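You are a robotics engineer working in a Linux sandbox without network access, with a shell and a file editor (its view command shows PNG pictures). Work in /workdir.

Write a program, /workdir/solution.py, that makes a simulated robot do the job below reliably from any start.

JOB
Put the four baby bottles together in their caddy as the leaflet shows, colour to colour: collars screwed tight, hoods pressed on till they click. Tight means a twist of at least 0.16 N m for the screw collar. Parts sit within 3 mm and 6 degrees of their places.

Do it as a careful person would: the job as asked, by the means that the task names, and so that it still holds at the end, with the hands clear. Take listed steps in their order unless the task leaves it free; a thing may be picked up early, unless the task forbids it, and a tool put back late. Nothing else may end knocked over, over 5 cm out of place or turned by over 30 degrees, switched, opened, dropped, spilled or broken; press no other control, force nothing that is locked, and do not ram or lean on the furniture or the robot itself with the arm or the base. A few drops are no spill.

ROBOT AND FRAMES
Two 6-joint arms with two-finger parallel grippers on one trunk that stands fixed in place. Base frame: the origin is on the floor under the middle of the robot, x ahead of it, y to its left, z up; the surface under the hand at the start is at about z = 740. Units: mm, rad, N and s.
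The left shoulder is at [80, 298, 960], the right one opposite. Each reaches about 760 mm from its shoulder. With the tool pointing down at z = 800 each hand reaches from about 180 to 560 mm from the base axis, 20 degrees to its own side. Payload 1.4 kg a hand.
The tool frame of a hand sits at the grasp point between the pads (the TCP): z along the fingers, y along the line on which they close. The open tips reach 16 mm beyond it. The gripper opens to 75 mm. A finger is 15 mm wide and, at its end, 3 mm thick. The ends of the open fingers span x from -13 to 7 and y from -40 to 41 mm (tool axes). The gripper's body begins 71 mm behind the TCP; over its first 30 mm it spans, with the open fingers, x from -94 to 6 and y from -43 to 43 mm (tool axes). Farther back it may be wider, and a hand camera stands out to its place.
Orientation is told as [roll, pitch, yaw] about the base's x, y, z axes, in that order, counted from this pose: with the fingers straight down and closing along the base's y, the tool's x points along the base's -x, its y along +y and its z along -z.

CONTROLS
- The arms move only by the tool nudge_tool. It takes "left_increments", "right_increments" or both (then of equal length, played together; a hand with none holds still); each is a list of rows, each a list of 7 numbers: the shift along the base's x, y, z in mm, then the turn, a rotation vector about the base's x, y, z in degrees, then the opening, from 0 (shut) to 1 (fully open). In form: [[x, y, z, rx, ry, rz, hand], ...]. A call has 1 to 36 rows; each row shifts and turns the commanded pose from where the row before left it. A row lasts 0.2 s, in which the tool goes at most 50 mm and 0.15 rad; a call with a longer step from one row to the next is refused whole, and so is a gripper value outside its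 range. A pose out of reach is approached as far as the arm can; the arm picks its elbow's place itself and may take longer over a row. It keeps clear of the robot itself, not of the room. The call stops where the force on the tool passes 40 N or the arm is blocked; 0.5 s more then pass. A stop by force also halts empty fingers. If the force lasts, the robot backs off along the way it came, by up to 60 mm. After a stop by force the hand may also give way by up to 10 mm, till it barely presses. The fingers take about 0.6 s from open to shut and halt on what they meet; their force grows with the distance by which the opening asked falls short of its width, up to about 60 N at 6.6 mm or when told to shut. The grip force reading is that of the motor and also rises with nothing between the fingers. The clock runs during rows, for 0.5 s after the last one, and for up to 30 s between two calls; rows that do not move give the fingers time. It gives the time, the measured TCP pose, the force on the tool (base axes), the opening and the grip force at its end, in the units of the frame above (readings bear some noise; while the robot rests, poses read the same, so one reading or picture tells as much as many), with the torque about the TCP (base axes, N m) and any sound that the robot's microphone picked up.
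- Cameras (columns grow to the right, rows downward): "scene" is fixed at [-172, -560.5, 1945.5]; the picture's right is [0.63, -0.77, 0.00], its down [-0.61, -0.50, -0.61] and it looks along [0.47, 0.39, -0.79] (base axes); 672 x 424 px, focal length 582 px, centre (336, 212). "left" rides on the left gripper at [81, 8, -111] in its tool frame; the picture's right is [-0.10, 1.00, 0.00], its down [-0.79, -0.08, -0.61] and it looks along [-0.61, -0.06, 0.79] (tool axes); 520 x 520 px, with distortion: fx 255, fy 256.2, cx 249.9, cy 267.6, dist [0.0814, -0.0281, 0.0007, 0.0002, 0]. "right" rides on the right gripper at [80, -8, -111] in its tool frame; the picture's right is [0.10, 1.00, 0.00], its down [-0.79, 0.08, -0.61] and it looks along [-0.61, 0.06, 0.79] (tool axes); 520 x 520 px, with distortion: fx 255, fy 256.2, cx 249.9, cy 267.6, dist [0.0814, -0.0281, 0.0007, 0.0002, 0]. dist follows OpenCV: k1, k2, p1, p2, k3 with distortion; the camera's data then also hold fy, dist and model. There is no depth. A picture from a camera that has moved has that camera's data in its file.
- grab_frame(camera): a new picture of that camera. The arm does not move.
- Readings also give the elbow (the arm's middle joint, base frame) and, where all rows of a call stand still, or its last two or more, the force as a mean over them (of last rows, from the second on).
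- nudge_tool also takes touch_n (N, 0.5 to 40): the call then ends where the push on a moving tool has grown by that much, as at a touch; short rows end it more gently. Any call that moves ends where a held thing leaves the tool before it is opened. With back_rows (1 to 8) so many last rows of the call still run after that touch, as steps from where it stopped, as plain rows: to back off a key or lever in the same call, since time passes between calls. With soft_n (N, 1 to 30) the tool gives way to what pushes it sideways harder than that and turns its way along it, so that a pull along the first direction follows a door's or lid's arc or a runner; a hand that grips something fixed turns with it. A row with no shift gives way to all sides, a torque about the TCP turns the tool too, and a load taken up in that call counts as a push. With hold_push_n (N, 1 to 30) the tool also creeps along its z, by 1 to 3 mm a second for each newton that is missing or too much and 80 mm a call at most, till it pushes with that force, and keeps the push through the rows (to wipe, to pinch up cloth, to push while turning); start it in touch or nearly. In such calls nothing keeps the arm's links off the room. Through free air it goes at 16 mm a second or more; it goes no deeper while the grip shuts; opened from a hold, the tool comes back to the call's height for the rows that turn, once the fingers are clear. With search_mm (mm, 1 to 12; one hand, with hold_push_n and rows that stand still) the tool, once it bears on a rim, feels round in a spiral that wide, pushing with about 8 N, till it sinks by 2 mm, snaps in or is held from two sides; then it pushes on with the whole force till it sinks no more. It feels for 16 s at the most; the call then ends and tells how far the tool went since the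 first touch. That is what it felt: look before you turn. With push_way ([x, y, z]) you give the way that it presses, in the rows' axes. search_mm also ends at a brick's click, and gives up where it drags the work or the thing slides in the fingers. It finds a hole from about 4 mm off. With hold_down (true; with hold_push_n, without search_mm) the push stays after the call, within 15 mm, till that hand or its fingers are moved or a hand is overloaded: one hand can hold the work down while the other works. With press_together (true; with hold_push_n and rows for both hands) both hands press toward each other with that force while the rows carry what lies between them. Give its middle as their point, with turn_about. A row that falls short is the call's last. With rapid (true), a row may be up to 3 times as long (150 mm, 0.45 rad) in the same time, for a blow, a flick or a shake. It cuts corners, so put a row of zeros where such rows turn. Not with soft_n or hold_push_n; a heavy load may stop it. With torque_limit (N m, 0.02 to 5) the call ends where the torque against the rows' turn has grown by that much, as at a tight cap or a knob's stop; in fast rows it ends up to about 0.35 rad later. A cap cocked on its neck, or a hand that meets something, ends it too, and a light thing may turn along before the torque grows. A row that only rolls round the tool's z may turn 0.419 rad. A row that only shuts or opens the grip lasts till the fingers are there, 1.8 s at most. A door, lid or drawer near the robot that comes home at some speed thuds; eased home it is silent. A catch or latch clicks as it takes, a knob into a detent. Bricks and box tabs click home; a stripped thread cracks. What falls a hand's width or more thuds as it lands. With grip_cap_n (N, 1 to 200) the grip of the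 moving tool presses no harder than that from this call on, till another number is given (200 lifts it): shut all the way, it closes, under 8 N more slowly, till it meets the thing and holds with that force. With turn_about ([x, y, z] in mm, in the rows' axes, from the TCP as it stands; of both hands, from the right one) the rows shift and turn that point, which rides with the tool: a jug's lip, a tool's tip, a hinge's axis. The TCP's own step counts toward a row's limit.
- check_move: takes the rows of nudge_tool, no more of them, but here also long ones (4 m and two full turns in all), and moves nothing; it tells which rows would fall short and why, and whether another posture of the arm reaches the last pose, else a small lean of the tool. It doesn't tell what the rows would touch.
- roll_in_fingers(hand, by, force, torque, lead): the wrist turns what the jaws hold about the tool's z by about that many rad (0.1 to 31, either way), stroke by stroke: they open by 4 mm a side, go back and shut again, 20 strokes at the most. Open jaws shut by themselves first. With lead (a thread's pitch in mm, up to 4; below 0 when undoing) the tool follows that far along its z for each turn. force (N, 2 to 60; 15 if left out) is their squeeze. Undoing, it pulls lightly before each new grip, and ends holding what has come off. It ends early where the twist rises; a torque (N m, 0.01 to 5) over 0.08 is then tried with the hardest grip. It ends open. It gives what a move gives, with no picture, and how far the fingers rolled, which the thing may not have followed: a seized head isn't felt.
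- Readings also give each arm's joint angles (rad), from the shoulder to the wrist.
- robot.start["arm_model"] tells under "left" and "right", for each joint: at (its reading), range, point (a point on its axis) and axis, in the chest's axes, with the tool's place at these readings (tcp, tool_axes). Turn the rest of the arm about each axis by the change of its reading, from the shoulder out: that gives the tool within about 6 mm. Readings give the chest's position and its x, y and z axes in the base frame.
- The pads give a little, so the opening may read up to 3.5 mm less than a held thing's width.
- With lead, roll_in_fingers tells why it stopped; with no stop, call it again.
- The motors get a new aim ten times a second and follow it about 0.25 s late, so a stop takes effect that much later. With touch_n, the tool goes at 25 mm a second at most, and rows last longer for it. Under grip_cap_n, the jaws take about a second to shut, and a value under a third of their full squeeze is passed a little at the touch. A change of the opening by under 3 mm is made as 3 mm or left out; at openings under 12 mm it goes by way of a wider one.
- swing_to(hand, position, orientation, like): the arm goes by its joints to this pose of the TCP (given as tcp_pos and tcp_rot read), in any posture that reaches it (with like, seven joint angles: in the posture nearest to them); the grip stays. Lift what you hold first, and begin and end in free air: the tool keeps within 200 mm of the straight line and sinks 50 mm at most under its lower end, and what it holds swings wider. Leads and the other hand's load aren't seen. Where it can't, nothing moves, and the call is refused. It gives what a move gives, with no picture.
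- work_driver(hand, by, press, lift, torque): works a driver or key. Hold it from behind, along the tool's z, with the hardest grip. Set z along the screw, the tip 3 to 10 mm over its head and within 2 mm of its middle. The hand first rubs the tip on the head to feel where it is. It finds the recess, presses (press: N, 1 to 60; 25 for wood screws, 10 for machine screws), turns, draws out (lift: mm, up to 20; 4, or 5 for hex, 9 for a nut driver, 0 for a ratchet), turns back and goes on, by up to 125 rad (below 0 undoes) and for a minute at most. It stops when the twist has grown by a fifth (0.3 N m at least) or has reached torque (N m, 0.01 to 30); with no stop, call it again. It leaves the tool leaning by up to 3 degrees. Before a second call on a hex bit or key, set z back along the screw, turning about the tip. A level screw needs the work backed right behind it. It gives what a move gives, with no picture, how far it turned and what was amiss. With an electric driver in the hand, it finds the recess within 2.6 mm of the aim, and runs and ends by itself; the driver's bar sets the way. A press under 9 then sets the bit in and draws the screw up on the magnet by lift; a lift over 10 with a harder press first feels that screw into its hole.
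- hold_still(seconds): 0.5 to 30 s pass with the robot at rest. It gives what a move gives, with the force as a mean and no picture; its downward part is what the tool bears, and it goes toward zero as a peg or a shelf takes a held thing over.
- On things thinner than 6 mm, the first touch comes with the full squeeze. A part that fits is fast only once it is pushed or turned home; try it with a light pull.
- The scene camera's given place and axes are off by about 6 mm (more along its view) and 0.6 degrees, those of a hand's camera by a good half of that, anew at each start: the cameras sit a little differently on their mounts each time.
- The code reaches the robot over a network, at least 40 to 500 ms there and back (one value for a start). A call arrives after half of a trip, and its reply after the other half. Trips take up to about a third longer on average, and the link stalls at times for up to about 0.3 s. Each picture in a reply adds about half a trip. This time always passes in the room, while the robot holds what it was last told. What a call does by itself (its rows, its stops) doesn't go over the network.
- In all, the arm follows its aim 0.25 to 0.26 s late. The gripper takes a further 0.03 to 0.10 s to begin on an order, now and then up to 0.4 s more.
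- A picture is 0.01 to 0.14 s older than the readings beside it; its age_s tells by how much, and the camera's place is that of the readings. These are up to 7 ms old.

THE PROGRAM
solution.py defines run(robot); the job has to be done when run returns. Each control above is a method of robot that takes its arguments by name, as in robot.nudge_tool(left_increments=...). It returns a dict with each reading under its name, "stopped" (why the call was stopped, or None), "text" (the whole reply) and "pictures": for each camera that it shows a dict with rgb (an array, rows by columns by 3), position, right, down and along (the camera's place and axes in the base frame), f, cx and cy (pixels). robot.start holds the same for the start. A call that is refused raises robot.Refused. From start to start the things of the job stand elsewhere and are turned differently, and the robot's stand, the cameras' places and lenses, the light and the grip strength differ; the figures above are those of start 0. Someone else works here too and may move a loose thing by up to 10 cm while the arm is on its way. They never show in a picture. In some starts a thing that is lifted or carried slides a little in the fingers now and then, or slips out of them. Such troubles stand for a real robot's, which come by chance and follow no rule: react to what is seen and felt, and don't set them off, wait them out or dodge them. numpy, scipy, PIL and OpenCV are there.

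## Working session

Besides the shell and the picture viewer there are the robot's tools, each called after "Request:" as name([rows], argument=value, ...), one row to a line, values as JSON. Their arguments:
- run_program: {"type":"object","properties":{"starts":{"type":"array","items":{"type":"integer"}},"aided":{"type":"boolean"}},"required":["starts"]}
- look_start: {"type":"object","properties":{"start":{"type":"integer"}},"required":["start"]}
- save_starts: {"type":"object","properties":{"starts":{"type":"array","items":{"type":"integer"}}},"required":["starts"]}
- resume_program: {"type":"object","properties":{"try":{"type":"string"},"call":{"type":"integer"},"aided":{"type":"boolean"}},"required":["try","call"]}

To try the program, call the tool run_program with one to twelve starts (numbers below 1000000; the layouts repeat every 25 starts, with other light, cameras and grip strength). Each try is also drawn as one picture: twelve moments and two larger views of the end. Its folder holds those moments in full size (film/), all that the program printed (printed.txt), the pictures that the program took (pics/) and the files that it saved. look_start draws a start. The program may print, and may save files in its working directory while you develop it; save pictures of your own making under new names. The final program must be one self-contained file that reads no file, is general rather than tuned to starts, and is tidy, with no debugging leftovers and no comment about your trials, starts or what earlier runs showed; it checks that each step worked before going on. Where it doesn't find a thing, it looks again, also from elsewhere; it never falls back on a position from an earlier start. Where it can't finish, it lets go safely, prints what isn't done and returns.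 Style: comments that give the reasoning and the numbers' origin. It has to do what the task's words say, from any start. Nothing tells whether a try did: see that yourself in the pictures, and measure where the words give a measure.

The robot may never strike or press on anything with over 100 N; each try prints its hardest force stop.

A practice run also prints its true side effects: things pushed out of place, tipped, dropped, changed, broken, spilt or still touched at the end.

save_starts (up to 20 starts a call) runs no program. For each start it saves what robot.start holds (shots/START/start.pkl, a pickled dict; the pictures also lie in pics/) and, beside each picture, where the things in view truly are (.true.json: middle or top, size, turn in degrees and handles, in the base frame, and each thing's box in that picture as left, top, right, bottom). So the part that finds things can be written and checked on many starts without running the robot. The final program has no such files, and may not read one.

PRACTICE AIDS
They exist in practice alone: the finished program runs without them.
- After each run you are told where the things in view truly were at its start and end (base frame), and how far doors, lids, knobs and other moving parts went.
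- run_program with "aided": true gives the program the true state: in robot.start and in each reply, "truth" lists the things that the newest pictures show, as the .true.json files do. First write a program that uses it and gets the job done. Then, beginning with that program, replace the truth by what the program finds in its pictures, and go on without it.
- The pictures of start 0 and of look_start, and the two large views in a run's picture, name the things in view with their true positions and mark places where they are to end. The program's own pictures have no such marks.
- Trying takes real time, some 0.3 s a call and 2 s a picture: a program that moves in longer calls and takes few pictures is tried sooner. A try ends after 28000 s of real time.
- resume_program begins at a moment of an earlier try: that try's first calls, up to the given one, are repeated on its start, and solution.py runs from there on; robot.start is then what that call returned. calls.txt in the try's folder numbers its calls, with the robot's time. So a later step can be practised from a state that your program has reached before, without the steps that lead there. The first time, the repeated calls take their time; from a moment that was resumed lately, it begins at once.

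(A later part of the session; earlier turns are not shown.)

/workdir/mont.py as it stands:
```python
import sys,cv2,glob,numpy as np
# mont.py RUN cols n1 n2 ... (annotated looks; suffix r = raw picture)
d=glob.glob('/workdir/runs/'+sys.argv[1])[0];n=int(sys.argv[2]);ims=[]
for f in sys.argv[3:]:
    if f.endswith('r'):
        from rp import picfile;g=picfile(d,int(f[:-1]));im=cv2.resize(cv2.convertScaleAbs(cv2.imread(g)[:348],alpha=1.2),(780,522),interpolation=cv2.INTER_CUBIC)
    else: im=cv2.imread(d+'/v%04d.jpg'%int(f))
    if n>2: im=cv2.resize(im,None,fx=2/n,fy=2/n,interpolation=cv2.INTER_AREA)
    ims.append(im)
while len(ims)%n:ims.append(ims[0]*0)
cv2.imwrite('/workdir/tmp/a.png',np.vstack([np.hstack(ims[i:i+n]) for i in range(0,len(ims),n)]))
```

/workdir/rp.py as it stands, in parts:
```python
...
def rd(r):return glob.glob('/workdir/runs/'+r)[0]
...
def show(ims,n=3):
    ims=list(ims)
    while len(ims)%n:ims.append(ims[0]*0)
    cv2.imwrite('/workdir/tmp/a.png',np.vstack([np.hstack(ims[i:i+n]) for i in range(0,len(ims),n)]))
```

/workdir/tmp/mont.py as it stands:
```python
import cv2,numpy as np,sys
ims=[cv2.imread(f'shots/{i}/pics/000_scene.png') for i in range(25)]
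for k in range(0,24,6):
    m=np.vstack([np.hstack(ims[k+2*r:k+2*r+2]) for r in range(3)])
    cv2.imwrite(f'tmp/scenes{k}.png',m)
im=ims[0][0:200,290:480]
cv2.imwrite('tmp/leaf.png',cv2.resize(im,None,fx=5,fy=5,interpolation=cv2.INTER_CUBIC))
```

Request:
run_program(starts=[0,1,2,3,4,5,6,7], aided=true)

```text
start 0: the program ran to its end; ended at 2242 s after 1213 calls; force stops 0; side effects: none; picture: runs/044_start0/film.png
truly, at the start (base frame, mm): bottle caddy middle [560.0, 132.0, 756.0], turned -91.0 degrees; baby bottle middle [493.0, 352.0, 790.0], turned -177.0 degrees; vent tube middle [548.0, -385.0, 753.0], turned 68.0 degrees; teat middle [330.0, -35.0, 760.0], turned 8.0 degrees; baby bottle middle [453.0, 242.0, 790.0], turned 150.0 degrees; vent tube middle [647.0, -384.0, 753.0], turned 136.0 degrees; teat middle [472.0, -18.0, 760.0], turned 119.0 degrees; baby bottle middle [623.0, 359.0, 790.0], turned -49.0 degrees; vent tube middle [582.0, -199.0, 753.0], turned -107.0 degrees; teat middle [661.0, -4.0, 760.0], turned 149.0 degrees; baby bottle middle [752.0, 442.0, 790.0], turned 114.0 degrees; vent tube middle [400.0, -384.0, 753.0], turned 55.0 degrees; teat middle [658.0, -142.0, 760.0], turned 13.0 degrees; screw collar middle [385.0, -123.0, 749.0], turned -92.0 degrees; bottle hood middle [432.0, 532.0, 764.0], turned -18.0 degrees; screw collar middle [466.0, -132.0, 749.0], turned -92.0 degrees
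truly, at the end (base frame, mm): bottle caddy middle [523.0, 144.0, 756.0], turned -106.0 degrees; baby bottle middle [559.0, 262.0, 798.0], turned -23.0 degrees; vent tube middle [558.0, 263.0, 816.0], turned -171.0 degrees; baby bottle middle [535.0, 182.0, 798.0], turned -77.0 degrees; vent tube middle [512.0, 104.0, 816.0], turned -161.0 degrees; baby bottle middle [513.0, 104.0, 798.0], turned 75.0 degrees; vent tube middle [488.0, 25.0, 816.0], turned 175.0 degrees; baby bottle middle [489.0, 25.0, 798.0], turned 66.0 degrees; vent tube middle [535.0, 182.0, 816.0], turned -114.0 degrees; screw collar middle [559.0, 262.0, 846.0], turned -60.0 degrees; bottle hood middle [559.0, 262.0, 873.0], turned -63.0 degrees; screw collar middle [535.0, 182.0, 846.0], turned -95.0 degrees; bottle hood middle [535.0, 182.0, 873.0], turned 150.0 degrees; screw collar middle [513.0, 104.0, 846.0], turned 78.0 degrees; bottle hood middle [513.0, 104.0, 873.0], turned 62.0 degrees; screw collar middle [489.0, 25.0, 846.0], turned 148.0 degrees
END calls 1213 clock 2242 real 1459 wait 1349

start 1: the program ran to its end; ended at 951 s after 482 calls; force stops 1, the hardest at 40 N; side effects: db vent3 is still touched; picture: runs/044_start1/film.png
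truly, at the start (base frame, mm): bottle caddy middle [546.0, 72.0, 756.0], turned -91.0 degrees; baby bottle middle [448.0, 56.0, 790.0], turned -24.0 degrees; vent tube middle [573.0, -410.0, 753.0], turned -154.0 degrees; teat middle [759.0, -341.0, 760.0], turned 165.0 degrees; baby bottle middle [389.0, 439.0, 790.0], turned 174.0 degrees; vent tube middle [423.0, -374.0, 753.0], turned -104.0 degrees; teat middle [445.0, -34.0, 760.0], turned -82.0 degrees; baby bottle middle [686.0, 243.0, 790.0], turned -163.0 degrees; vent tube middle [497.0, -397.0, 753.0], turned -75.0 degrees; teat middle [670.0, -3.0, 760.0], turned 117.0 degrees; baby bottle middle [512.0, 466.0, 790.0], turned 55.0 degrees; vent tube middle [369.0, -297.0, 753.0], turned -87.0 degrees; teat middle [556.0, -146.0, 760.0], turned 21.0 degrees; screw collar middle [359.0, -146.0, 749.0], turned 83.0 degrees; bottle hood middle [403.0, 306.0, 764.0], turned 78.0 degrees; screw collar middle [484.0, -197.0, 749.0], turned 3.0 degrees
truly, at the end (base frame, mm): bottle caddy middle [520.0, 83.0, 756.0], turned -101.0 degrees; baby bottle middle [542.0, 204.0, 798.0], turned -1.0 degrees; vent tube middle [573.0, -410.0, 753.0], turned -154.0 degrees; teat middle [759.0, -341.0, 760.0], turned 165.0 degrees; baby bottle middle [528.0, 124.0, 798.0], turned 107.0 degrees; vent tube middle [496.0, -38.0, 816.0], turned -169.0 degrees; teat middle [401.0, -56.0, 760.0], turned -80.0 degrees; baby bottle middle [523.0, 22.0, 801.0], turned -162.0 degrees; vent tube middle [593.0, -249.0, 753.0], turned 60.0 degrees; teat middle [670.0, -3.0, 760.0], turned 117.0 degrees; baby bottle middle [496.0, -39.0, 798.0], turned -14.0 degrees; vent tube middle [377.0, -382.0, 780.0], turned -2.0 degrees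; teat middle [556.0, -146.0, 760.0], turned 21.0 degrees; screw collar middle [359.0, -146.0, 749.0], turned 83.0 degrees; bottle hood middle [403.0, 306.0, 764.0], turned 78.0 degrees; screw collar middle [484.0, -197.0, 749.0], turned 3.0 degrees
Trying again: the tan teat is not where it was.
Trying again: the right arm stopped: stopped in row 7 (right hand): the arm was blocked (hand on something outside); the commanded pose is now the measured one.
Trying again: the right arm stopped: stopped in row 10 (right hand): the held thing left the tool; the commanded pose is now the measured one.
Trying again: a place is out of reach.
Trying again: the right arm stopped: stopped in row 30 (right hand): the force on the tool passed its limit at 40 N (the readings are from after the stop); the commanded pose is now the measured one.
Trying again: the right arm stopped: out of reach.
Trying again: the right arm stopped: out of reach.
Trying again: the right arm stopped: out of reach.
Trying again: the right arm stopped: out of reach.
Giving up: too many tries went wrong.
Not done on the teal bottle: vent, teat, collar, hood.
Not done on the pink bottle: vent, teat, collar, hood.
Not done on the yellow bottle: vent, teat, collar, hood.
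Not done on the purple bottle: teat, collar, hood.
END calls 482 clock 951 real 641 wait 558

start 2: the program ran to its end; ended at 2398 s after 1198 calls; force stops 0; side effects: none; picture: runs/044_start2/film.png
truly, at the start (base frame, mm): bottle caddy middle [538.0, 81.0, 756.0], turned -97.0 degrees; baby bottle middle [502.0, 353.0, 790.0], turned 70.0 degrees; vent tube middle [407.0, -272.0, 753.0], turned -106.0 degrees; teat middle [323.0, -222.0, 760.0], turned 110.0 degrees; baby bottle middle [392.0, 130.0, 790.0], turned 163.0 degrees; vent tube middle [341.0, -107.0, 753.0], turned -87.0 degrees; teat middle [380.0, -454.0, 760.0], turned -167.0 degrees; baby bottle middle [728.0, 350.0, 790.0], turned -160.0 degrees; vent tube middle [472.0, -390.0, 753.0], turned 97.0 degrees; teat middle [755.0, -364.0, 760.0], turned -104.0 degrees; baby bottle middle [346.0, 386.0, 790.0], turned -53.0 degrees; vent tube middle [564.0, -297.0, 793.0], turned -119.0 degrees; teat middle [717.0, -213.0, 760.0], turned 94.0 degrees; screw collar middle [295.0, -11.0, 749.0], turned -162.0 degrees; bottle hood middle [588.0, 358.0, 764.0], turned -7.0 degrees; screw collar middle [676.0, -293.0, 749.0], turned -150.0 degrees
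truly, at the end (base frame, mm): bottle caddy middle [517.0, 91.0, 756.0], turned -100.0 degrees; baby bottle middle [540.0, 211.0, 798.0], turned -129.0 degrees; vent tube middle [510.0, 51.0, 816.0], turned -151.0 degrees; baby bottle middle [526.0, 131.0, 798.0], turned 154.0 degrees; vent tube middle [525.0, 131.0, 816.0], turned 67.0 degrees; baby bottle middle [510.0, 51.0, 798.0], turned -81.0 degrees; vent tube middle [540.0, 212.0, 816.0], turned -115.0 degrees; baby bottle middle [496.0, -29.0, 798.0], turned -84.0 degrees; vent tube middle [495.0, -30.0, 816.0], turned -83.0 degrees; screw collar middle [540.0, 211.0, 846.0], turned -152.0 degrees; bottle hood middle [540.0, 211.0, 873.0], turned -43.0 degrees; screw collar middle [526.0, 131.0, 846.0], turned 86.0 degrees; bottle hood middle [526.0, 131.0, 873.0], turned -174.0 degrees; screw collar middle [510.0, 51.0, 846.0], turned -36.0 degrees; bottle hood middle [510.0, 51.0, 873.0], turned -15.0 degrees; screw collar middle [496.0, -29.0, 846.0], turned -89.0 degrees
Trying again: the purple hood is not where it was.
END calls 1198 clock 2398 real 1603 wait 1474

start 3: the program ran to its end; ended at 2322 s after 1097 calls; force stops 0; side effects: none; picture: runs/044_start3/film.png
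truly, at the start (base frame, mm): bottle caddy middle [544.0, -9.0, 756.0], turned -86.0 degrees; baby bottle middle [568.0, 275.0, 790.0], turned -111.0 degrees; vent tube middle [620.0, -391.0, 753.0], turned -12.0 degrees; teat middle [325.0, 63.0, 760.0], turned -92.0 degrees; baby bottle middle [394.0, 461.0, 790.0], turned 76.0 degrees; vent tube middle [450.0, -454.0, 753.0], turned 26.0 degrees; teat middle [431.0, -231.0, 760.0], turned -131.0 degrees; baby bottle middle [514.0, 396.0, 790.0], turned -178.0 degrees; vent tube middle [530.0, -312.0, 753.0], turned 89.0 degrees; teat middle [546.0, -234.0, 760.0], turned 47.0 degrees; baby bottle middle [424.0, 24.0, 790.0], turned 8.0 degrees; vent tube middle [637.0, -298.0, 753.0], turned 145.0 degrees; teat middle [537.0, -481.0, 760.0], turned -34.0 degrees; screw collar middle [299.0, -372.0, 749.0], turned -171.0 degrees; bottle hood middle [328.0, 358.0, 764.0], turned 51.0 degrees; screw collar middle [333.0, -189.0, 749.0], turned 95.0 degrees
truly, at the end (base frame, mm): bottle caddy middle [512.0, -12.0, 756.0], turned -87.0 degrees; baby bottle middle [506.0, 111.0, 798.0], turned 11.0 degrees; vent tube middle [514.0, -53.0, 816.0], turned 99.0 degrees; baby bottle middle [511.0, 28.0, 798.0], turned 116.0 degrees; vent tube middle [519.0, -135.0, 816.0], turned 173.0 degrees; teat middle [514.0, -53.0, 870.0], turned -115.0 degrees; baby bottle middle [515.0, -54.0, 798.0], turned 114.0 degrees; vent tube middle [510.0, 29.0, 816.0], turned -108.0 degrees; baby bottle middle [519.0, -135.0, 798.0], turned 79.0 degrees; vent tube middle [505.0, 111.0, 816.0], turned -47.0 degrees; screw collar middle [506.0, 111.0, 846.0], turned 165.0 degrees; bottle hood middle [496.0, 119.0, 873.0], turned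 17.0 degrees; screw collar middle [511.0, 28.0, 846.0], turned 65.0 degrees; bottle hood middle [500.0, 36.0, 873.0], turned 118.0 degrees; screw collar middle [515.0, -54.0, 846.0], turned 49.0 degrees; bottle hood middle [515.0, -54.0, 873.0], turned -24.0 degrees
Trying again: the purple bottle is not where it was.
Trying again: the fingers closed to 1 mm on the blue vent.
Trying again: there is no way to bring the teal hood.
Trying again: there is no way to bring the teal hood.
Trying again: there is no way to bring the teal hood.
Trying again: there is no way to bring the teal hood.
Trying again: there is no way to bring the teal hood.
Trying again: there is no way to bring the teal hood.
Trying again: there is no way to bring the teal hood.
Trying again: there is no way to bring the teal hood.
Giving up: too many tries went wrong.
Not done on the teal bottle: hood.
Not done on the pink bottle: hood.
END calls 1097 clock 2322 real 1558 wait 1423

start 4: the program ran to its end; ended at 926 s after 391 calls; force stops 0; side effects: db bottle teal is still touched; picture: runs/044_start4/film.png
truly, at the start (base frame, mm): bottle caddy middle [532.0, 60.0, 756.0], turned -90.0 degrees; baby bottle middle [487.0, 427.0, 790.0], turned 86.0 degrees; vent tube middle [480.0, -162.0, 753.0], turned 100.0 degrees; teat middle [328.0, -24.0, 760.0], turned 144.0 degrees; baby bottle middle [377.0, 152.0, 790.0], turned -121.0 degrees; vent tube middle [633.0, -272.0, 753.0], turned 136.0 degrees; teat middle [341.0, -410.0, 760.0], turned 83.0 degrees; baby bottle middle [499.0, 324.0, 790.0], turned -130.0 degrees; vent tube middle [584.0, -428.0, 753.0], turned -146.0 degrees; teat middle [614.0, 157.0, 760.0], turned -74.0 degrees; baby bottle middle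 [592.0, 482.0, 790.0], turned -73.0 degrees; vent tube middle [658.0, -329.0, 753.0], turned -103.0 degrees; teat middle [403.0, -32.0, 760.0], turned 156.0 degrees; screw collar middle [304.0, -215.0, 749.0], turned 19.0 degrees; bottle hood middle [387.0, 265.0, 764.0], turned 141.0 degrees; screw collar middle [507.0, -241.0, 749.0], turned -165.0 degrees
truly, at the end (base frame, mm): bottle caddy middle [511.0, 79.0, 756.0], turned -102.0 degrees; baby bottle middle [537.0, 188.0, 803.0], turned 55.0 degrees; vent tube middle [503.0, 37.0, 816.0], turned 141.0 degrees; teat middle [328.0, -24.0, 760.0], turned 144.0 degrees; baby bottle middle [521.0, 118.0, 798.0], turned -107.0 degrees; vent tube middle [317.0, 62.0, 753.0], turned 139.0 degrees; teat middle [341.0, -410.0, 760.0], turned 83.0 degrees; baby bottle middle [503.0, 38.0, 798.0], turned -146.0 degrees; vent tube middle [486.0, -40.0, 816.0], turned 126.0 degrees; teat middle [614.0, 157.0, 760.0], turned -74.0 degrees; baby bottle middle [485.0, -41.0, 798.0], turned -156.0 degrees; vent tube middle [658.0, -329.0, 753.0], turned -103.0 degrees; teat middle [403.0, -32.0, 760.0], turned 156.0 degrees; screw collar middle [304.0, -215.0, 749.0], turned 19.0 degrees; bottle hood middle [387.0, 265.0, 764.0], turned 141.0 degrees; screw collar middle [507.0, -241.0, 749.0], turned -165.0 degrees
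Trying again: the fingers closed to 0 mm on the blue vent.
Trying again: the blue vent is not where it was.
Trying again: the left arm stopped: stopped in row 13 (left hand): the arm was blocked (forearm on something outside); the commanded pose is now the measured one.
Trying again: the left arm stopped: stopped in row 7 (left hand): the arm was blocked (forearm on something outside); the commanded pose is now the measured one.
Trying again: the left arm stopped: stopped in row 12 (left hand): the arm was blocked (forearm on something outside); the commanded pose is now the measured one.
Trying again: the left arm stopped: stopped in row 7 (left hand): the arm was blocked (forearm on something outside); the commanded pose is now the measured one.
Trying again: the left arm stopped: stopped in row 7 (left hand): the arm was blocked (forearm on something outside); the commanded pose is now the measured one.
Trying again: the left arm stopped: stopped in row 7 (left hand): the arm was blocked (forearm on something outside); the commanded pose is now the measured one.
Giving up: too many tries went wrong.
Not done on the teal bottle: vent, teat, collar, hood.
Not done on the pink bottle: vent, teat, collar, hood.
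Not done on the yellow bottle: teat, collar, hood.
Not done on the purple bottle: teat, collar, hood.
END calls 391 clock 926 real 525 wait 461

start 5: the program ran to its end; ended at 2466 s after 1045 calls; force stops 0; side effects: none; picture: runs/044_start5/film.png
truly, at the start (base frame, mm): bottle caddy middle [500.0, 122.0, 756.0], turned 17.0 degrees; baby bottle middle [670.0, 311.0, 790.0], turned 175.0 degrees; vent tube middle [690.0, -328.0, 753.0], turned 57.0 degrees; teat middle [524.0, -95.0, 760.0], turned 109.0 degrees; baby bottle middle [558.0, 282.0, 790.0], turned -33.0 degrees; vent tube middle [382.0, -220.0, 753.0], turned 86.0 degrees; teat middle [519.0, -457.0, 760.0], turned 58.0 degrees; baby bottle middle [693.0, 437.0, 790.0], turned 119.0 degrees; vent tube middle [501.0, -291.0, 793.0], turned 49.0 degrees; teat middle [741.0, -215.0, 760.0], turned -59.0 degrees; baby bottle middle [409.0, 511.0, 790.0], turned 131.0 degrees; vent tube middle [356.0, -446.0, 753.0], turned 149.0 degrees; teat middle [483.0, -26.0, 760.0], turned 86.0 degrees; screw collar middle [540.0, -180.0, 749.0], turned 148.0 degrees; bottle hood middle [520.0, 411.0, 764.0], turned -130.0 degrees; screw collar middle [611.0, -90.0, 749.0], turned -5.0 degrees
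truly, at the end (base frame, mm): bottle caddy middle [464.0, 128.0, 756.0], turned 38.0 degrees; vent tube middle [561.0, 203.0, 816.0], turned -164.0 degrees; baby bottle middle [431.0, 101.0, 798.0], turned -14.0 degrees; baby bottle middle [494.0, 153.0, 798.0], turned 174.0 degrees; baby bottle middle [562.0, 203.0, 798.0], turned 139.0 degrees; vent tube middle [494.0, 154.0, 816.0], turned -155.0 degrees; bottle hood middle [365.0, 53.0, 873.0], turned 178.0 degrees; screw collar middle [431.0, 101.0, 846.0], turned -106.0 degrees; bottle hood middle [431.0, 101.0, 873.0], turned -169.0 degrees; screw collar middle [494.0, 153.0, 846.0], turned -79.0 degrees; bottle hood middle [494.0, 153.0, 873.0], turned 41.0 degrees; screw collar middle [562.0, 203.0, 846.0], turned -164.0 degrees; bottle hood middle [562.0, 203.0, 873.0], turned 76.0 degrees; drying stand middle [486.0, -323.0, 780.0], turned -77.0 degrees
END calls 1045 clock 2466 real 1546 wait 1449

start 6: the program ran to its end; ended at 475 s after 210 calls; force stops 0; side effects: none; picture: runs/044_start6/film.png
truly, at the start (base frame, mm): bottle caddy middle [392.0, -91.0, 756.0], turned -179.0 degrees; baby bottle middle [495.0, 445.0, 790.0], turned 118.0 degrees; vent tube middle [580.0, -424.0, 753.0], turned -147.0 degrees; teat middle [377.0, -182.0, 760.0], turned 54.0 degrees; baby bottle middle [450.0, 71.0, 790.0], turned 27.0 degrees; vent tube middle [307.0, -516.0, 753.0], turned -136.0 degrees; teat middle [520.0, -304.0, 760.0], turned -18.0 degrees; baby bottle middle [712.0, 316.0, 790.0], turned 110.0 degrees; vent tube middle [315.0, -382.0, 753.0], turned 98.0 degrees; teat middle [551.0, 36.0, 760.0], turned 78.0 degrees; baby bottle middle [411.0, 212.0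, 790.0], turned -144.0 degrees; vent tube middle [405.0, -512.0, 753.0], turned -61.0 degrees; teat middle [537.0, -533.0, 760.0], turned -23.0 degrees; screw collar middle [279.0, -307.0, 749.0], turned 81.0 degrees; bottle hood middle [566.0, 278.0, 764.0], turned -168.0 degrees; screw collar middle [395.0, -283.0, 749.0], turned -29.0 degrees
truly, at the end (base frame, mm): bottle caddy middle [392.0, -91.0, 756.0], turned -179.0 degrees; baby bottle middle [514.0, -87.0, 798.0], turned 73.0 degrees; vent tube middle [580.0, -424.0, 753.0], turned -147.0 degrees; teat middle [377.0, -182.0, 760.0], turned 54.0 degrees; baby bottle middle [432.0, -89.0, 798.0], turned 3.0 degrees; vent tube middle [307.0, -516.0, 753.0], turned -136.0 degrees; teat middle [520.0, -304.0, 760.0], turned -18.0 degrees; baby bottle middle [351.0, -91.0, 798.0], turned 19.0 degrees; vent tube middle [315.0, -382.0, 753.0], turned 98.0 degrees; teat middle [551.0, 36.0, 760.0], turned 78.0 degrees; baby bottle middle [268.0, -92.0, 798.0], turned 164.0 degrees; vent tube middle [515.0, -86.0, 816.0], turned 142.0 degrees; teat middle [537.0, -533.0, 760.0], turned -23.0 degrees; screw collar middle [279.0, -307.0, 749.0], turned 81.0 degrees; bottle hood middle [566.0, 278.0, 764.0], turned -168.0 degrees; screw collar middle [395.0, -283.0, 749.0], turned -29.0 degrees
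Trying again: the pink bottle is not where it was.
Trying again: there is no way to bring the blue vent.
Trying again: there is no way to bring the blue vent.
Trying again: there is no way to bring the blue vent.
Trying again: there is no way to bring the blue vent.
Trying again: there is no way to bring the blue vent.
Trying again: there is no way to bring the blue vent.
Trying again: there is no way to bring the blue vent.
Trying again: there is no way to bring the blue vent.
Giving up: too many tries went wrong.
Not done on the teal bottle: teat, collar, hood.
Not done on the pink bottle: vent, teat, collar, hood.
Not done on the yellow bottle: vent, teat, collar, hood.
Not done on the purple bottle: vent, teat, collar, hood.
END calls 210 clock 474 real 331 wait 236

start 7: the program ran to its end; ended at 2478 s after 1169 calls; force stops 0; side effects: none; picture: runs/044_start7/film.png
truly, at the start (base frame, mm): bottle caddy middle [532.0, 10.0, 756.0], turned -90.0 degrees; baby bottle middle [447.0, 10.0, 790.0], turned -92.0 degrees; vent tube middle [278.0, -309.0, 753.0], turned 6.0 degrees; teat middle [618.0, 103.0, 760.0], turned -30.0 degrees; baby bottle middle [584.0, 288.0, 790.0], turned 35.0 degrees; vent tube middle [681.0, -275.0, 753.0], turned -133.0 degrees; teat middle [569.0, -285.0, 760.0], turned 3.0 degrees; baby bottle middle [650.0, 419.0, 790.0], turned -142.0 degrees; vent tube middle [461.0, -83.0, 753.0], turned -153.0 degrees; teat middle [716.0, -359.0, 760.0], turned -87.0 degrees; baby bottle middle [502.0, 432.0, 790.0], turned 172.0 degrees; vent tube middle [457.0, -280.0, 753.0], turned 135.0 degrees; teat middle [397.0, -449.0, 760.0], turned 86.0 degrees; screw collar middle [599.0, -503.0, 749.0],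 turned 110.0 degrees; bottle hood middle [486.0, 275.0, 764.0], turned -44.0 degrees; screw collar middle [316.0, -169.0, 749.0], turned 171.0 degrees
truly, at the end (base frame, mm): bottle caddy middle [496.0, 3.0, 756.0], turned -101.0 degrees; baby bottle middle [520.0, 123.0, 798.0], turned -117.0 degrees; vent tube middle [490.0, -36.0, 816.0], turned 148.0 degrees; baby bottle middle [505.0, 43.0, 798.0], turned 10.0 degrees; vent tube middle [472.0, -118.0, 816.0], turned -116.0 degrees; baby bottle middle [490.0, -36.0, 798.0], turned -129.0 degrees; vent tube middle [520.0, 122.0, 816.0], turned -41.0 degrees; baby bottle middle [472.0, -119.0, 798.0], turned 160.0 degrees; vent tube middle [505.0, 43.0, 816.0], turned 152.0 degrees; teat middle [472.0, -118.0, 870.0], turned -143.0 degrees; screw collar middle [520.0, 123.0, 846.0], turned -29.0 degrees; bottle hood middle [520.0, 123.0, 873.0], turned -58.0 degrees; screw collar middle [505.0, 43.0, 846.0], turned 57.0 degrees; bottle hood middle [505.0, 43.0, 873.0], turned -17.0 degrees; screw collar middle [490.0, -36.0, 846.0], turned 146.0 degrees; bottle hood middle [490.0, -36.0, 873.0], turned 97.0 degrees
END calls 1169 clock 2478 real 1679 wait 1560
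```

```bash
cd /workdir && cat lg && W=200 ./lg 044_start1 230 420 "==|TROUBLE|take|put|!!|shut|seated|approach" | tail -60
```

```text
#!/bin/bash
# lg RUN [from] [to] [pattern]
awk -v a=${2:-0} -v b=${3:-99999} '($1+0>=a && $1+0<=b) || $1!~/^[0-9]+$/' /workdir/runs/$1/log.txt | grep -E "${4:-.}" | sed -E 's/ +/ /g; s/\[ /[/g; s/ \]/]/g; s/true-est/T/g' | cut -c1-${W:-230}
 347 650 !! stopped in row 7 (right hand): the arm was blocked (hand on something outside); the commanded pose is now the measured one []
 347 650 TROUBLE the right arm stopped: stopped in row 7 (right hand): the arm was blocked (hand on something outside); the commanded pose is now the measured one
 349 653 put q [20. 69. 194. -30. 170. 9.]
 356 678 !! stopped in row 10 (right hand): the held thing left the tool; the commanded pose is now the measured one []
 356 678 TROUBLE the right arm stopped: stopped in row 10 (right hand): the held thing left the tool; the commanded pose is now the measured one
 358 680 == fit vent real 466 wait 419
 363 688 == fit vent real 472 wait 422
 364 696 take grip 2.7 lean 84.0 cost 1.5 1.7 seat [501.5 37.8 847.9]
 364 696 approach left blue vent [326. -300.2 759.6] t78 s15 q [116. 121. 93. 37. 129. -177.]
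 376 722 shut 23.1 13.5
 379 725 put q [71. 70. 225. -128. 215. 5.]
```

```bash
cd /workdir && W=230 ./lg 044_start1 150 482 "" | grep -v "^[0-9 ]* line" | cut -c1-215 | tail -95
```

```text
 306 574 settle 5 off [3.1 0.1 1.2]
 307 574 look r n6 load ok in [-8.5 0.2 17.9] a47.9 w23.4 at [503.2 37.8 859.3] T [8.6 15.2 -0.6] tilt 11 | -yellow bottle [501.4 37.8 747.9] t0 s5 T [10.6 3.2 0.1] tilt 0
 312 586 settle 5 off [1.9 -0.2 -0.]
 313 586 look r n6 load ok in [-8.4 0.3 17.8] a48.1 w23.4 at [502.5 37.6 859.6] T [8.4 14.5 -0.9] tilt 11 | -yellow bottle [501.4 37.8 747.9] t0 s5 T [10.6 3.2 0.1] tilt 0
 318 597 settle 5 off [1.6 0.1 1.]
 319 597 look r n6 load ok in [-8. 0.2 17.4] a50.3 w23.4 at [501.2 37.2 859.9] T [7.7 14.8 -1.2] tilt 11 | -yellow bottle [501.4 37.8 747.9] t0 s5 T [10.6 3.2 0.1] tilt 0
 324 609 settle 5 off [0.7 -0.3 2.8]
 327 611 look r n5 load ok in [-8.2 0.1 17.3] a48.5 w23.4 at [501.9 37.2 863.6] T [7.7 18.5 -1.3] tilt 14 | -yellow bottle [501.4 37.8 747.9] t0 s5 T [10.6 4.2 0.1] tilt 0
 332 623 settle 5 off [0.1 -0.3 1.6]
 333 623 look r n5 load ok in [-7.8 0.3 16.5] a49.2 w23.4 at [502. 37.8 861.4] T [7.8 16.8 -1.8] tilt 12 | -yellow bottle [501.4 37.8 747.9] t0 s5 T [10.6 4.2 0.1] tilt 0
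 338 634 settle 5 off [0.7 -0.2 2.]
 339 634 look r n5 load ok in [-8.2 0.2 17.4] a48.4 w23.4 at [502.4 40. 862.] T [7.2 17.1 -0.6] tilt 13 | -yellow bottle [501.4 37.8 747.9] t0 s5 T [10.6 4.2 0.1] tilt 0
 342 641 settle 3 off [0.3 0.6 -0.6]
 343 641 look r n5 load ok in [-7.8 -0.1 16.8] a50.1 w23.4 at [502. 39.9 861.3] T [8.7 16.7 -1.7] tilt 12 | -yellow bottle [501.4 37.8 747.9] t0 s5 T [10.6 5.2 0.1] tilt 0
 347 650 !! stopped in row 7 (right hand): the arm was blocked (hand on something outside); the commanded pose is now the measured one []
 347 650 TROUBLE the right arm stopped: stopped in row 7 (right hand): the arm was blocked (hand on something outside); the commanded pose is now the measured one
 349 653 look r n5 load UNSEEN in [-7.8 -0.1 16.8] a50.1 w23.4 at [500.2 42.6 929.4] T [7.4 17.6 -2.] tilt 13 | -yellow bottle [501.4 37.8 747.9] t0 s5 T [10.6 5.2 0.1] tilt 0
 349 653 put q [20. 69. 194. -30. 170. 9.]
 352 664 look r n3 load UNSEEN in [-7.8 -0.1 16.8] a50.1 w23.1 at [578.2 -214.1 822.2] T [9.9 0.2 -6.3] tilt 9
 356 678 !! stopped in row 10 (right hand): the held thing left the tool; the commanded pose is now the measured one []
 356 678 TROUBLE the right arm stopped: stopped in row 10 (right hand): the held thing left the tool; the commanded pose is now the measured one
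 358 680 == fit vent real 466 wait 419
 358 680 search
 361 684 look r n9
 363 688 look r n8
 363 688 == fit vent real 472 wait 422
 364 696 take grip 2.7 lean 84.0 cost 1.5 1.7 seat [501.5 37.8 847.9]
 364 696 approach left blue vent [326. -300.2 759.6] t78 s15 q [116. 121. 93. 37. 129. -177.]
 367 705 look l n1 | +blue vent [326. -300.3 759.5] t78 s16 T [11.4 1.6 0.2] tilt 78
 370 712 settle 3 off [0.6 -0.7 1.6]
 371 712 look l n1 | +blue vent [326. -300.3 759.5] t78 s17 T [11.4 1.6 0.2] tilt 78
 373 716 look l n1 | +blue vent [326. -300.3 759.5] t78 s18 T [11.4 1.6 0.2] tilt 78
 376 722 shut 23.1 13.5
 379 725 look l n0 load ok in [12.3 -0.2 9.8] a-84.9 w23.1 at [315.2 -299.4 775.4] T [11.3 1.7 -0.2] tilt 77 | Xblue vent [326. -300.3 759.5] t78 s18 T [0.6 2.6 15.7] tilt 77
 379 725 put q [71. 70. 225. -128. 215. 5.]
 383 735 look l n0 load ok in [12.3 -0.7 15.6] a-84.9 w23.1 at [510.5 32.2 943.5] T [5.9 4.4 1.8] tilt 1 | -yellow bottle [501.5 37.8 747.9] t0 s5 T [-4.5 -75.8 0.1] tilt 0
 389 753 settle 5 off [7.5 -2.4 22.3]
 390 753 look l n0 load UNSEEN in [12.3 -0.7 15.6] a-84.9 w23.1 at [509.9 34.9 882.2] T [3.9 2.3 6.4] tilt 12 | -yellow bottle [501.5 37.8 747.9] t0 s5 T [-6.1 -75.1 1.1] tilt 2
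 395 768 settle 5 off [-6.3 3. -15.]
 396 768 look l n0 load UNSEEN in [12.3 -0.7 15.6] a-84.9 w23.1 at [494.5 41.1 843.1] T [-0.2 -1.7 3.4] tilt 19 | -yellow bottle [501.5 37.8 747.9] t0 s5 T [35.5 -54.5 22.] tilt 53
 401 781 settle 5 off [-0.3 -0.3 -0.5]
 402 781 look l n1 load UNSEEN in [12.3 -0.7 15.6] a-84.9 w23.1 at [501.4 34. 859.7] T [0.3 1.3 1.2] tilt 17 | -yellow bottle [501.5 37.8 747.9] t0 s5 T [33.7 -54.3 21.3] tilt 52
 407 792 settle 5 off [0.5 0. -0.5]
 408 792 look l n1 load UNSEEN in [12.3 -0.7 15.6] a-84.9 w23.1 at [502.7 38. 858.3] T [-1.6 0.9 0.4] tilt 18 | -yellow bottle [501.5 37.8 747.9] t0 s5 T [32.9 -53.9 21.7] tilt 51
 413 800 look l n2 load UNSEEN in [12.3 -0.7 15.6] a-84.9 w23.1 at [502.6 36.5 857.7] T [-1.5 0.5 1.] tilt 18 | -yellow bottle [501.5 37.8 747.9] t0 s5 T [31.2 -51.8 20.] tilt 47
 415 802 look l n2 load UNSEEN in [12.3 -0.7 15.6] a-84.9 w23.1 at [501.1 38.7 857.9] T [0.5 1. 0.7] tilt 19 | -yellow bottle [501.5 37.8 747.9] t0 s5 T [31.2 -51.8 20.] tilt 47
 418 805 look l n0 load UNSEEN in [12.3 -0.7 15.6] a-84.9 w23.1 at [502. 38.9 859.] T [-0.8 -0.8 1.7] tilt 18 | -yellow bottle [501.5 37.8 747.9] t0 s5 T [31.2 -51.8 20.] tilt 47
 423 817 settle 5 off [0.7 0.2 -0.5]
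 424 817 look l n1 load UNSEEN in [12.3 -0.7 15.6] a-84.9 w23.1 at [504. 38.9 858.1] T [-0.6 -1.3 1.4] tilt 19 | -yellow bottle [501.5 37.8 747.9] t0 s5 T [32.2 -50.8 20.] tilt 47
 429 828 settle 5 off [1. -0.1 -0.4]
 430 828 look l n1 load UNSEEN in [12.3 -0.7 15.6] a-84.9 w23.1 at [504.2 37.5 859.] T [-0.8 -0.9 1.5] tilt 19 | -yellow bottle [501.5 37.8 747.9] t0 s5 T [32.2 -50.8 20.] tilt 47
 432 831 look l n1 load UNSEEN in [12.3 -0.7 15.6] a-84.9 w23.1 at [502.7 36.3 858.3] T [0.4 0.6 1.4] tilt 18 | -yellow bottle [501.5 37.8 747.9] t0 s5 T [32.2 -50.8 20.] tilt 47
 438 839 look l n2 | -yellow bottle [501.5 37.8 747.9] t0 s5 T [30.9 -49.6 18.8] tilt 45 | -blue vent [501.4 34.7 847.9] t0 s1 T [-5.4 -72.7 0.4] tilt 0
 438 839 == fit vent real 560 wait 507
 438 839 search
 441 845 look l n7
 443 850 look l n5
 445 853 look l n10
 445 853 == fit vent real 568 wait 512
 446 861 take grip 2.7 lean 36.0 cost 0.5 0.3 seat [501.5 37.9 847.9]
 446 861 approach right blue vent [376.4 66.2 759.8] t78 s2 q [122. 122. 104. 92. 229. -126.]
 448 869 look r n5 | +blue vent [376.4 66.6 760.1] t78 s3 T [12.4 4.7 -0.3] tilt 78
 450 872 look r n6 | +blue vent [376.3 66.5 759.9] t78 s4 T [12.5 4.8 -0.2] tilt 78
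 452 875 look r n4 | +blue vent [376.3 66.5 759.8] t78 s5 T [12.5 4.8 -0.1] tilt 78
 456 884 settle 4 off [1.3 -0.2 1.2]
 457 886 shut 23.1 10.7
 459 888 look r n4 load ok in [6.9 0. 19.3] a-36.2 w23.1 at [376.6 64.4 775.6] T [13.2 4.9 0.1] tilt 78 | Xblue vent [376.3 66.5 759.8] t78 s5 T [13.5 2.8 15.9] tilt 78
 459 888 put q [67. 74. 132. 37. 158. -3.]
 461 895 look r n5 load ok in [6.3 0.2 20.2] a-36.5 w23.1 at [501.3 38.3 941.7] T [10.7 2.7 1.6] tilt 0 | -yellow bottle [501.4 37.9 747.8] t0 s5 T [30.9 -49.7 18.8] tilt 45
 465 906 settle 3 off [0.4 -0.4 1.2]
 466 906 look r n5 load ok in [4.7 0.3 20.8] a-19.6 w23.1 at [503.8 38.7 860.8] T [30.3 16.2 1.2] tilt 22 | -yellow bottle [501.5 37.9 747.8] t0 s5 T [32.8 -50.6 19.1] tilt 47
 466 906 TROUBLE a place is out of reach
 468 909 look r n5 load ok in [4.7 0.5 21.] a-18.5 w23.1 at [502.4 37.6 955.3] T [30.2 16.1 1.9] tilt 21 | -yellow bottle [501.5 37.9 747.8] t0 s5 T [32.8 -50.6 19.1] tilt 47
 468 909 put q [-76. 97. 161. 99. 102. 55.]
 469 920 !! stopped in row 30 (right hand): the force on the tool passed its limit at 40 N (the readings are from after the stop); the commanded pose is now the measured one []
 469 920 TROUBLE the right arm stopped: stopped in row 30 (right hand): the force on the tool passed its limit at 40 N (the readings are from after the stop); the commanded pose is now the measured one
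 470 920 look r n4 load ok in [4.6 0.4 21.] a-15.5 w23.1 at [355.3 -406.6 787.] T [10.1 1.6 0.9] tilt 74
 470 920 put q [-76. 97. 160. 99. 102. 54.]
 473 927 look r n4 load ok in [4.7 0.4 20.8] a-15.4 w23.1 at [372.4 -415.1 785.8] T [10.4 1.3 0.6] tilt 73
 476 934 !! None ['right hand out of reach, approached as far as the arm can: row 2 (row 2: joint 4 at its end (1 is at the shoulder); short by 5.0 mm and 0.035 rad)']
 476 934 TROUBLE the right arm stopped: out of reach
 477 934 look r n4 load ok in [4.6 0.4 20.9] a-15.4 w23.4 at [371.6 -414.7 785.] T [10.7 1.9 2.5] tilt 73
 477 934 put q [-76. 97. 160. 98. 103. 54.]
 478 940 !! None ['right hand out of reach, approached as far as the arm can: row 1 (row 1: joint 4 at its end (1 is at the shoulder); short by 6.0 mm and 0.035 rad)']
 478 940 TROUBLE the right arm stopped: out of reach
 479 940 look r n4 load ok in [4.6 0.4 20.9] a-15.4 w23.1 at [369.8 -414.3 785.6] T [11.1 1.4 1.8] tilt 73
 479 940 put q [-76. 97. 160. 98. 103. 54.]
 480 945 !! None ['right hand out of reach, approached as far as the arm can: row 1 (row 1: joint 4 at its end (1 is at the shoulder); short by 7.0 mm and 0.052 rad)']
 480 945 TROUBLE the right arm stopped: out of reach
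 481 945 look r n4 load ok in [4.6 0.4 20.9] a-15.4 w23.1 at [366.1 -414. 786.6] T [11.3 1.2 1.8] tilt 73
 481 945 put q [-76. 97. 160. 98. 103. 55.]
 482 951 !! None ['right hand out of reach, approached as far as the arm can: row 1 (row 1: joint 4 at its end (1 is at the shoulder); short by 6.0 mm and 0.035 rad)']
 482 951 TROUBLE the right arm stopped: out of reach
 482 951 TROUBLE too many tries went wrong
 482 951 END
```

```bash
cd /workdir && W=230 ./lg 044_start1 100 306 "" | grep -vE "look . n[0-9]+ \| \+[a-z]+ [a-z]+ [^|]*$" | cut -c1-205 | tail -72 | head -64
```

```text
 161 303 == fit bottle real 183 wait 150
 161 303 seated True [-0.4 0.2 7.9] purple bottle [485.9 -43. 747.9] t0 s2
 161 303 == fit bottle real 183 wait 150
 161 303 take grip 55 lean 36.0 cost 0.4 0.3 seat [501.7 37.3 748.1]
 161 303 approach left yellow bottle [674.5 239.5 740.5] t0 s22 q [9. 116. 77. 56. 155. -5.]
 170 320 shut 53.1 24.5
 171 321 line [-3.8 0.8 8.8] w 53.1
 172 321 look l n0 load ok in [40.1 -0.1 62.7] a-36.5 w53.1 at [672.2 240. 757.8] T [11. 2.1 0.2] tilt 1 | Xyellow bottle [674.5 239.6 740.5] t0 s25 T [8.7 2.5 17.5] tilt 1
 172 321 put q [57. 70. 160. 21. 175. 23.]
 174 326 look l n4 load ok in [39.8 -0.1 62.8] a-36.2 w53.1 at [499.1 38.1 789.6] T [10.9 2.9 0.4] tilt 0 | +yellow cup [501.6 37.3 740.1] t0 s30 T [10.6 2.4 -0.1] tilt 0
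 178 333 look l n3 load ok in [39.6 -0.1 62.8] a-35.9 w53.1 at [501.8 37.1 775.1] T [10.2 2.9 -0.1] tilt 0 | +yellow cup [501.6 37.3 740.1] t0 s31 T [10.6 2.4 -0.1] tilt 0
 181 340 settle 3 off [-0.5 0.5 0.9]
 182 340 look l n4 load ok in [39.6 -0.1 62.8] a-35.9 w53.1 at [500.9 37.6 777.6] T [11.1 2.4 0.4] tilt 0 | +yellow cup [501.6 37.4 740.1] t0 s32 T [10.6 2.4 -0.1] tilt 0
 183 343 line [-0.8 0.5 -0.1] w 53.1
 187 347 look l n7 | -yellow cup [501.4 37.4 740.2] t0 s32 T [10.8 2.3 -0.2] tilt 0 | +yellow bottle [501. 38. 748.] t0 s2 T [11. 2. -0.] tilt 0
 187 347 == fit bottle real 208 wait 174
 187 347 seated True [-0.4 0.6 7.9] yellow bottle [501. 38. 748.] t0 s2
 187 347 == fit bottle real 208 wait 174
 187 347 == fit vent real 208 wait 174
 188 353 take grip 2.7 lean -48.0 cost 0.7 1.0 seat [486. -43.2 847.8]
 188 353 approach right blue vent [379.7 -367. 760.] t77 s5 q [-23. 24. 257. -26. 154. 1.]
 196 367 shut 23.4 10.6
 197 369 line [1.6 -0.7 -79.9] w 23.4
 198 369 look r n2 load ok in [-10.3 0.1 16.2] a48.4 w23.4 at [380.6 -368.3 779.2] T [12.9 1.5 -0.5] tilt 78 | Xblue vent [379.9 -367.1 759.6] t78 s8 T [13.5 0.3 19.1] tilt 78
 198 369 put q [24. 97. 118. 94. 73. 148.]
 200 374 look r n7 load ok in [-10.5 0. 17.3] a48.8 w23.4 at [485.6 -41.4 942.7] T [11.4 2.4 0.6] tilt 0 | -purple bottle [486.1 -43.2 747.8] t0 s6 T [10.9 2.2 0.2] tilt 0
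 204 383 look r n6 load ok in [-10.6 0.2 17.3] a48.8 w23.4 at [486.2 -41.3 858.9] T [11.8 2.3 0.4] tilt 0 | -purple bottle [486.1 -43.2 747.8] t0 s6 T [10.9 2.2 0.2] tilt 0
 208 392 settle 4 off [-0.2 0.1 -0.1]
 209 392 look r n7 load ok in [-10.5 0.1 17.3] a49.2 w23.4 at [486.6 -43.6 859.] T [11.2 3.2 0.3] tilt 1 | -purple bottle [486.2 -43.2 747.8] t0 s6 T [10.8 2.2 0.2] tilt 0
 210 394 line [0.3 -1.3 -0.2] w 23.4
 214 398 look r n9 | +purple bottle [486.4 -43.4 747.7] t0 s7 T [10.6 2.4 0.3] tilt 0 | +blue vent [487.1 -43.9 848.7] t2 s2 T [10.9 2.9 -0.4] tilt 0
 214 398 == fit vent real 234 wait 198
 214 398 seated True [0.7 -0.4 101.] blue vent [487.1 -43.9 848.7] t2 s2
 214 398 == fit vent real 234 wait 198
 214 398 take grip 2.7 lean -36.0 cost 0.6 1.0 seat [501.4 37.8 847.9]
 214 398 approach right blue vent [454.2 -406.6 759.4] t78 s9 q [-43. 47. 231. -32. 112. -57.]
 222 415 shut 23.4 14.0
 223 416 line [0.7 -1.2 -79.] w 23.4
 224 416 look r n2 load ok in [-9.7 -0.1 19.3] a37.0 w23.4 at [454.6 -407. 778.6] T [11.9 1.9 1.1] tilt 78 | Xblue vent [454.4 -406.8 758.3] t78 s12 T [12.1 1.6 21.4] tilt 78
 224 416 put q [43. 97. 106. 82. 97. 188.]
 226 423 look r n8 load ok in [-9.6 0. 19.] a37.2 w23.4 at [501.2 36.8 944.] T [9.7 3.8 1.3] tilt 1 | -yellow bottle [501.4 37.8 747.9] t0 s5 T [10.6 2.2 0.1] tilt 0
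 230 432 look r n6 load ok in [-9.8 -0. 19.4] a40.6 w23.4 at [502. 40.1 861.9] T [10.9 3.4 1.4] tilt 1 | -yellow bottle [501.4 37.8 747.9] t0 s5 T [10.6 2.2 0.1] tilt 0
 233 439 settle 3 off [-0.1 -0.6 -0.3]
 234 439 look r n7 load ok in [-8.2 -0. 17.3] a49.4 w23.4 at [502.1 37. 861.7] T [9.5 7.2 -1.5] tilt 4 | -yellow bottle [501.4 37.8 747.9] t0 s5 T [10.6 2.2 0.1] tilt 0
 239 451 settle 5 off [0.6 0.3 6.4]
 240 451 look r n5 load ok in [-8.3 0.1 17.2] a48.5 w23.4 at [502.4 37.7 866.1] T [8.1 18. -0.7] tilt 14 | -yellow bottle [501.4 37.8 747.9] t0 s5 T [10.6 2.2 0.1] tilt 0
 245 462 settle 5 off [0.4 1.7 3.7]
 246 462 look r n6 load ok in [-8.1 0.1 17.] a48.3 w23.4 at [502.6 38.8 863.8] T [8.1 15.8 -1.2] tilt 12 | -yellow bottle [501.4 37.8 747.9] t0 s5 T [10.6 2.2 0.1] tilt 0
 251 474 settle 5 off [1.2 0.4 3.4]
 252 475 line [2.3 1.1 13.6] w 23.4
 253 476 line [1.4 1. 14.1] w 23.4
 254 476 look r n6 load ok in [-8.3 0.1 17.4] a48.2 w23.4 at [503. 39.1 864.3] T [7.7 17.1 -0.8] tilt 13 | -yellow bottle [501.4 37.8 747.9] t0 s5 T [10.6 2.2 0.1] tilt 0
 259 488 settle 5 off [1. 0.6 3.5]
 260 488 look r n6 load ok in [-8.2 0.1 17.3] a48.5 w23.4 at [502.5 38.6 863.] T [8.2 16. -1.4] tilt 12 | -yellow bottle [501.4 37.8 747.9] t0 s5 T [10.6 2.2 0.1] tilt 0
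 265 499 settle 5 off [1.5 0.8 4.]
 266 499 look r n5 load ok in [-8. 0.1 16.7] a48.8 w23.4 at [502.7 38.3 863.3] T [8.1 16.3 -1.7] tilt 12 | -yellow bottle [501.4 37.8 747.9] t0 s5 T [10.6 2.2 0.1] tilt 0
 271 511 settle 5 off [1.5 -0.4 4.3]
 272 511 look r n6 load ok in [-8.3 0.1 17.4] a48.5 w23.4 at [502.8 38.2 863.6] T [8. 16.9 -1.1] tilt 13 | -yellow bottle [501.4 37.8 747.9] t0 s5 T [10.6 3.2 0.1] tilt 0
 277 522 settle 5 off [1. 1. 3.2]
 278 524 line [1.6 1.5 13.4] w 23.4
 279 525 line [1.7 0.4 14.1] w 23.4
 280 525 look r n6 load ok in [-8. 0.1 16.6] a48.7 w23.4 at [503.4 37.6 863.9] T [8.4 17.5 -1.4] tilt 13 | -yellow bottle [501.4 37.8 747.9] t0 s5 T [10.6 3.2 0.1] tilt 0
 285 536 settle 5 off [0.8 0.1 3.5]
 286 536 look r n6 load ok in [-7.6 0. 16.3] a48.4 w23.4 at [503.8 37.7 863.4] T [8.1 16.9 -1.8] tilt 12 | -yellow bottle [501.4 37.8 747.9] t0 s5 T [10.6 3.2 0.1] tilt 0
```

```bash
cd /workdir && cat > tmp/h2.py <<'EOF'
from rp import *
r='044_start1'
ims=[cv2.resize(cv2.imread(f'{rd(r)}/v{n:04d}.jpg')[180:500,230:550],(480,480),interpolation=cv2.INTER_CUBIC) for n in (224,226,230,234,240,349)]
show(ims)
EOF
./py tmp/h2.py
```

```text
(no output)
```

View /workdir/tmp/a.png

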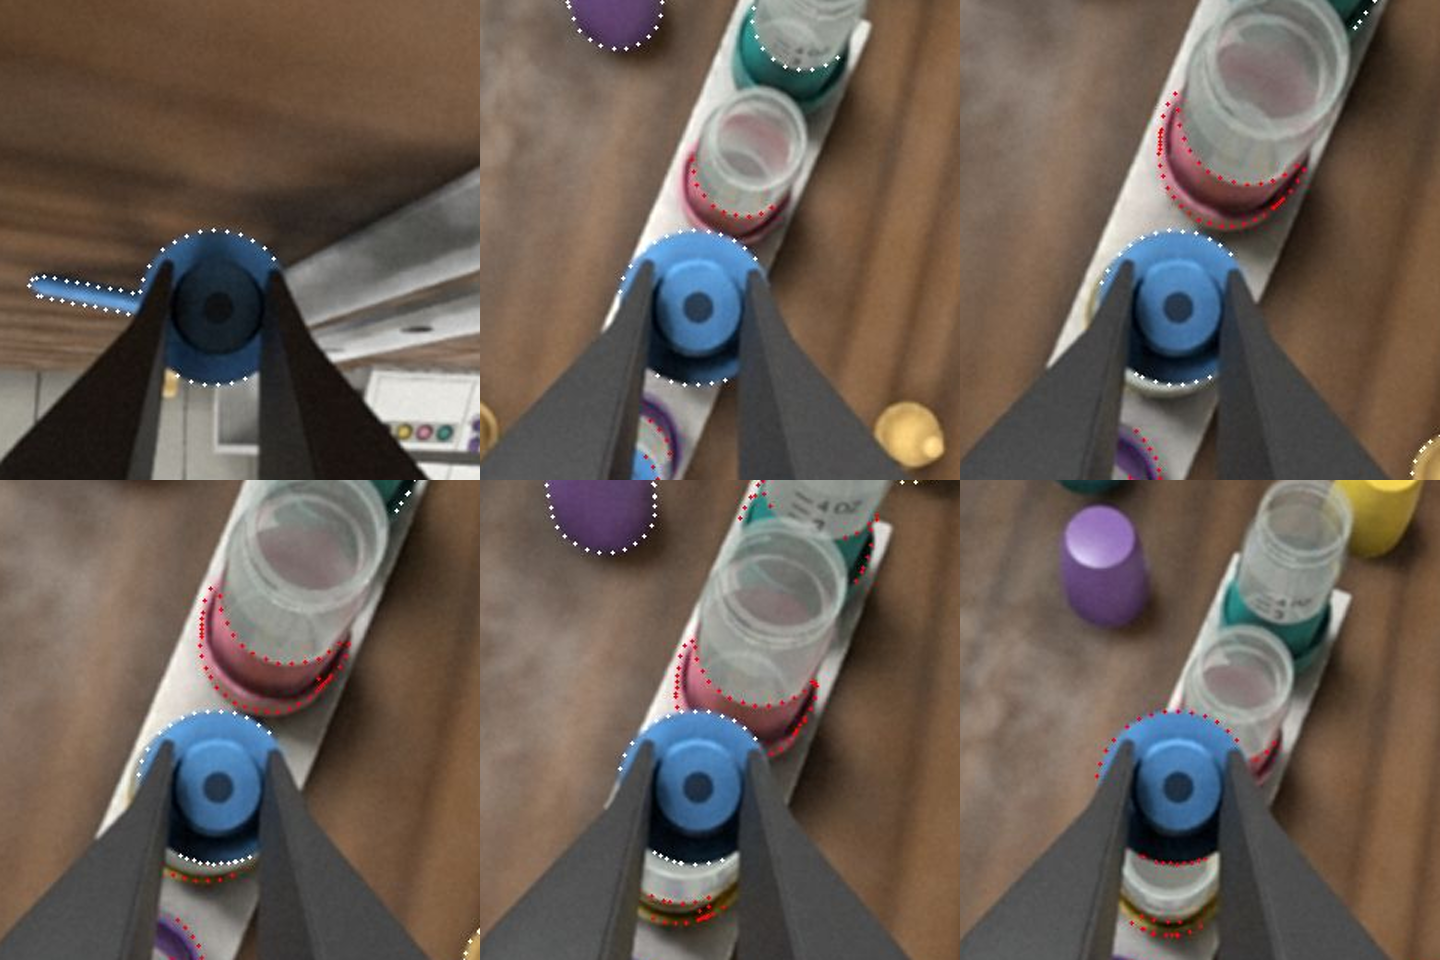

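```bash
cd /workdir && ./py mont.py 044_start1 3 379 383 390 396 402 441
```

```text
(no output)
```

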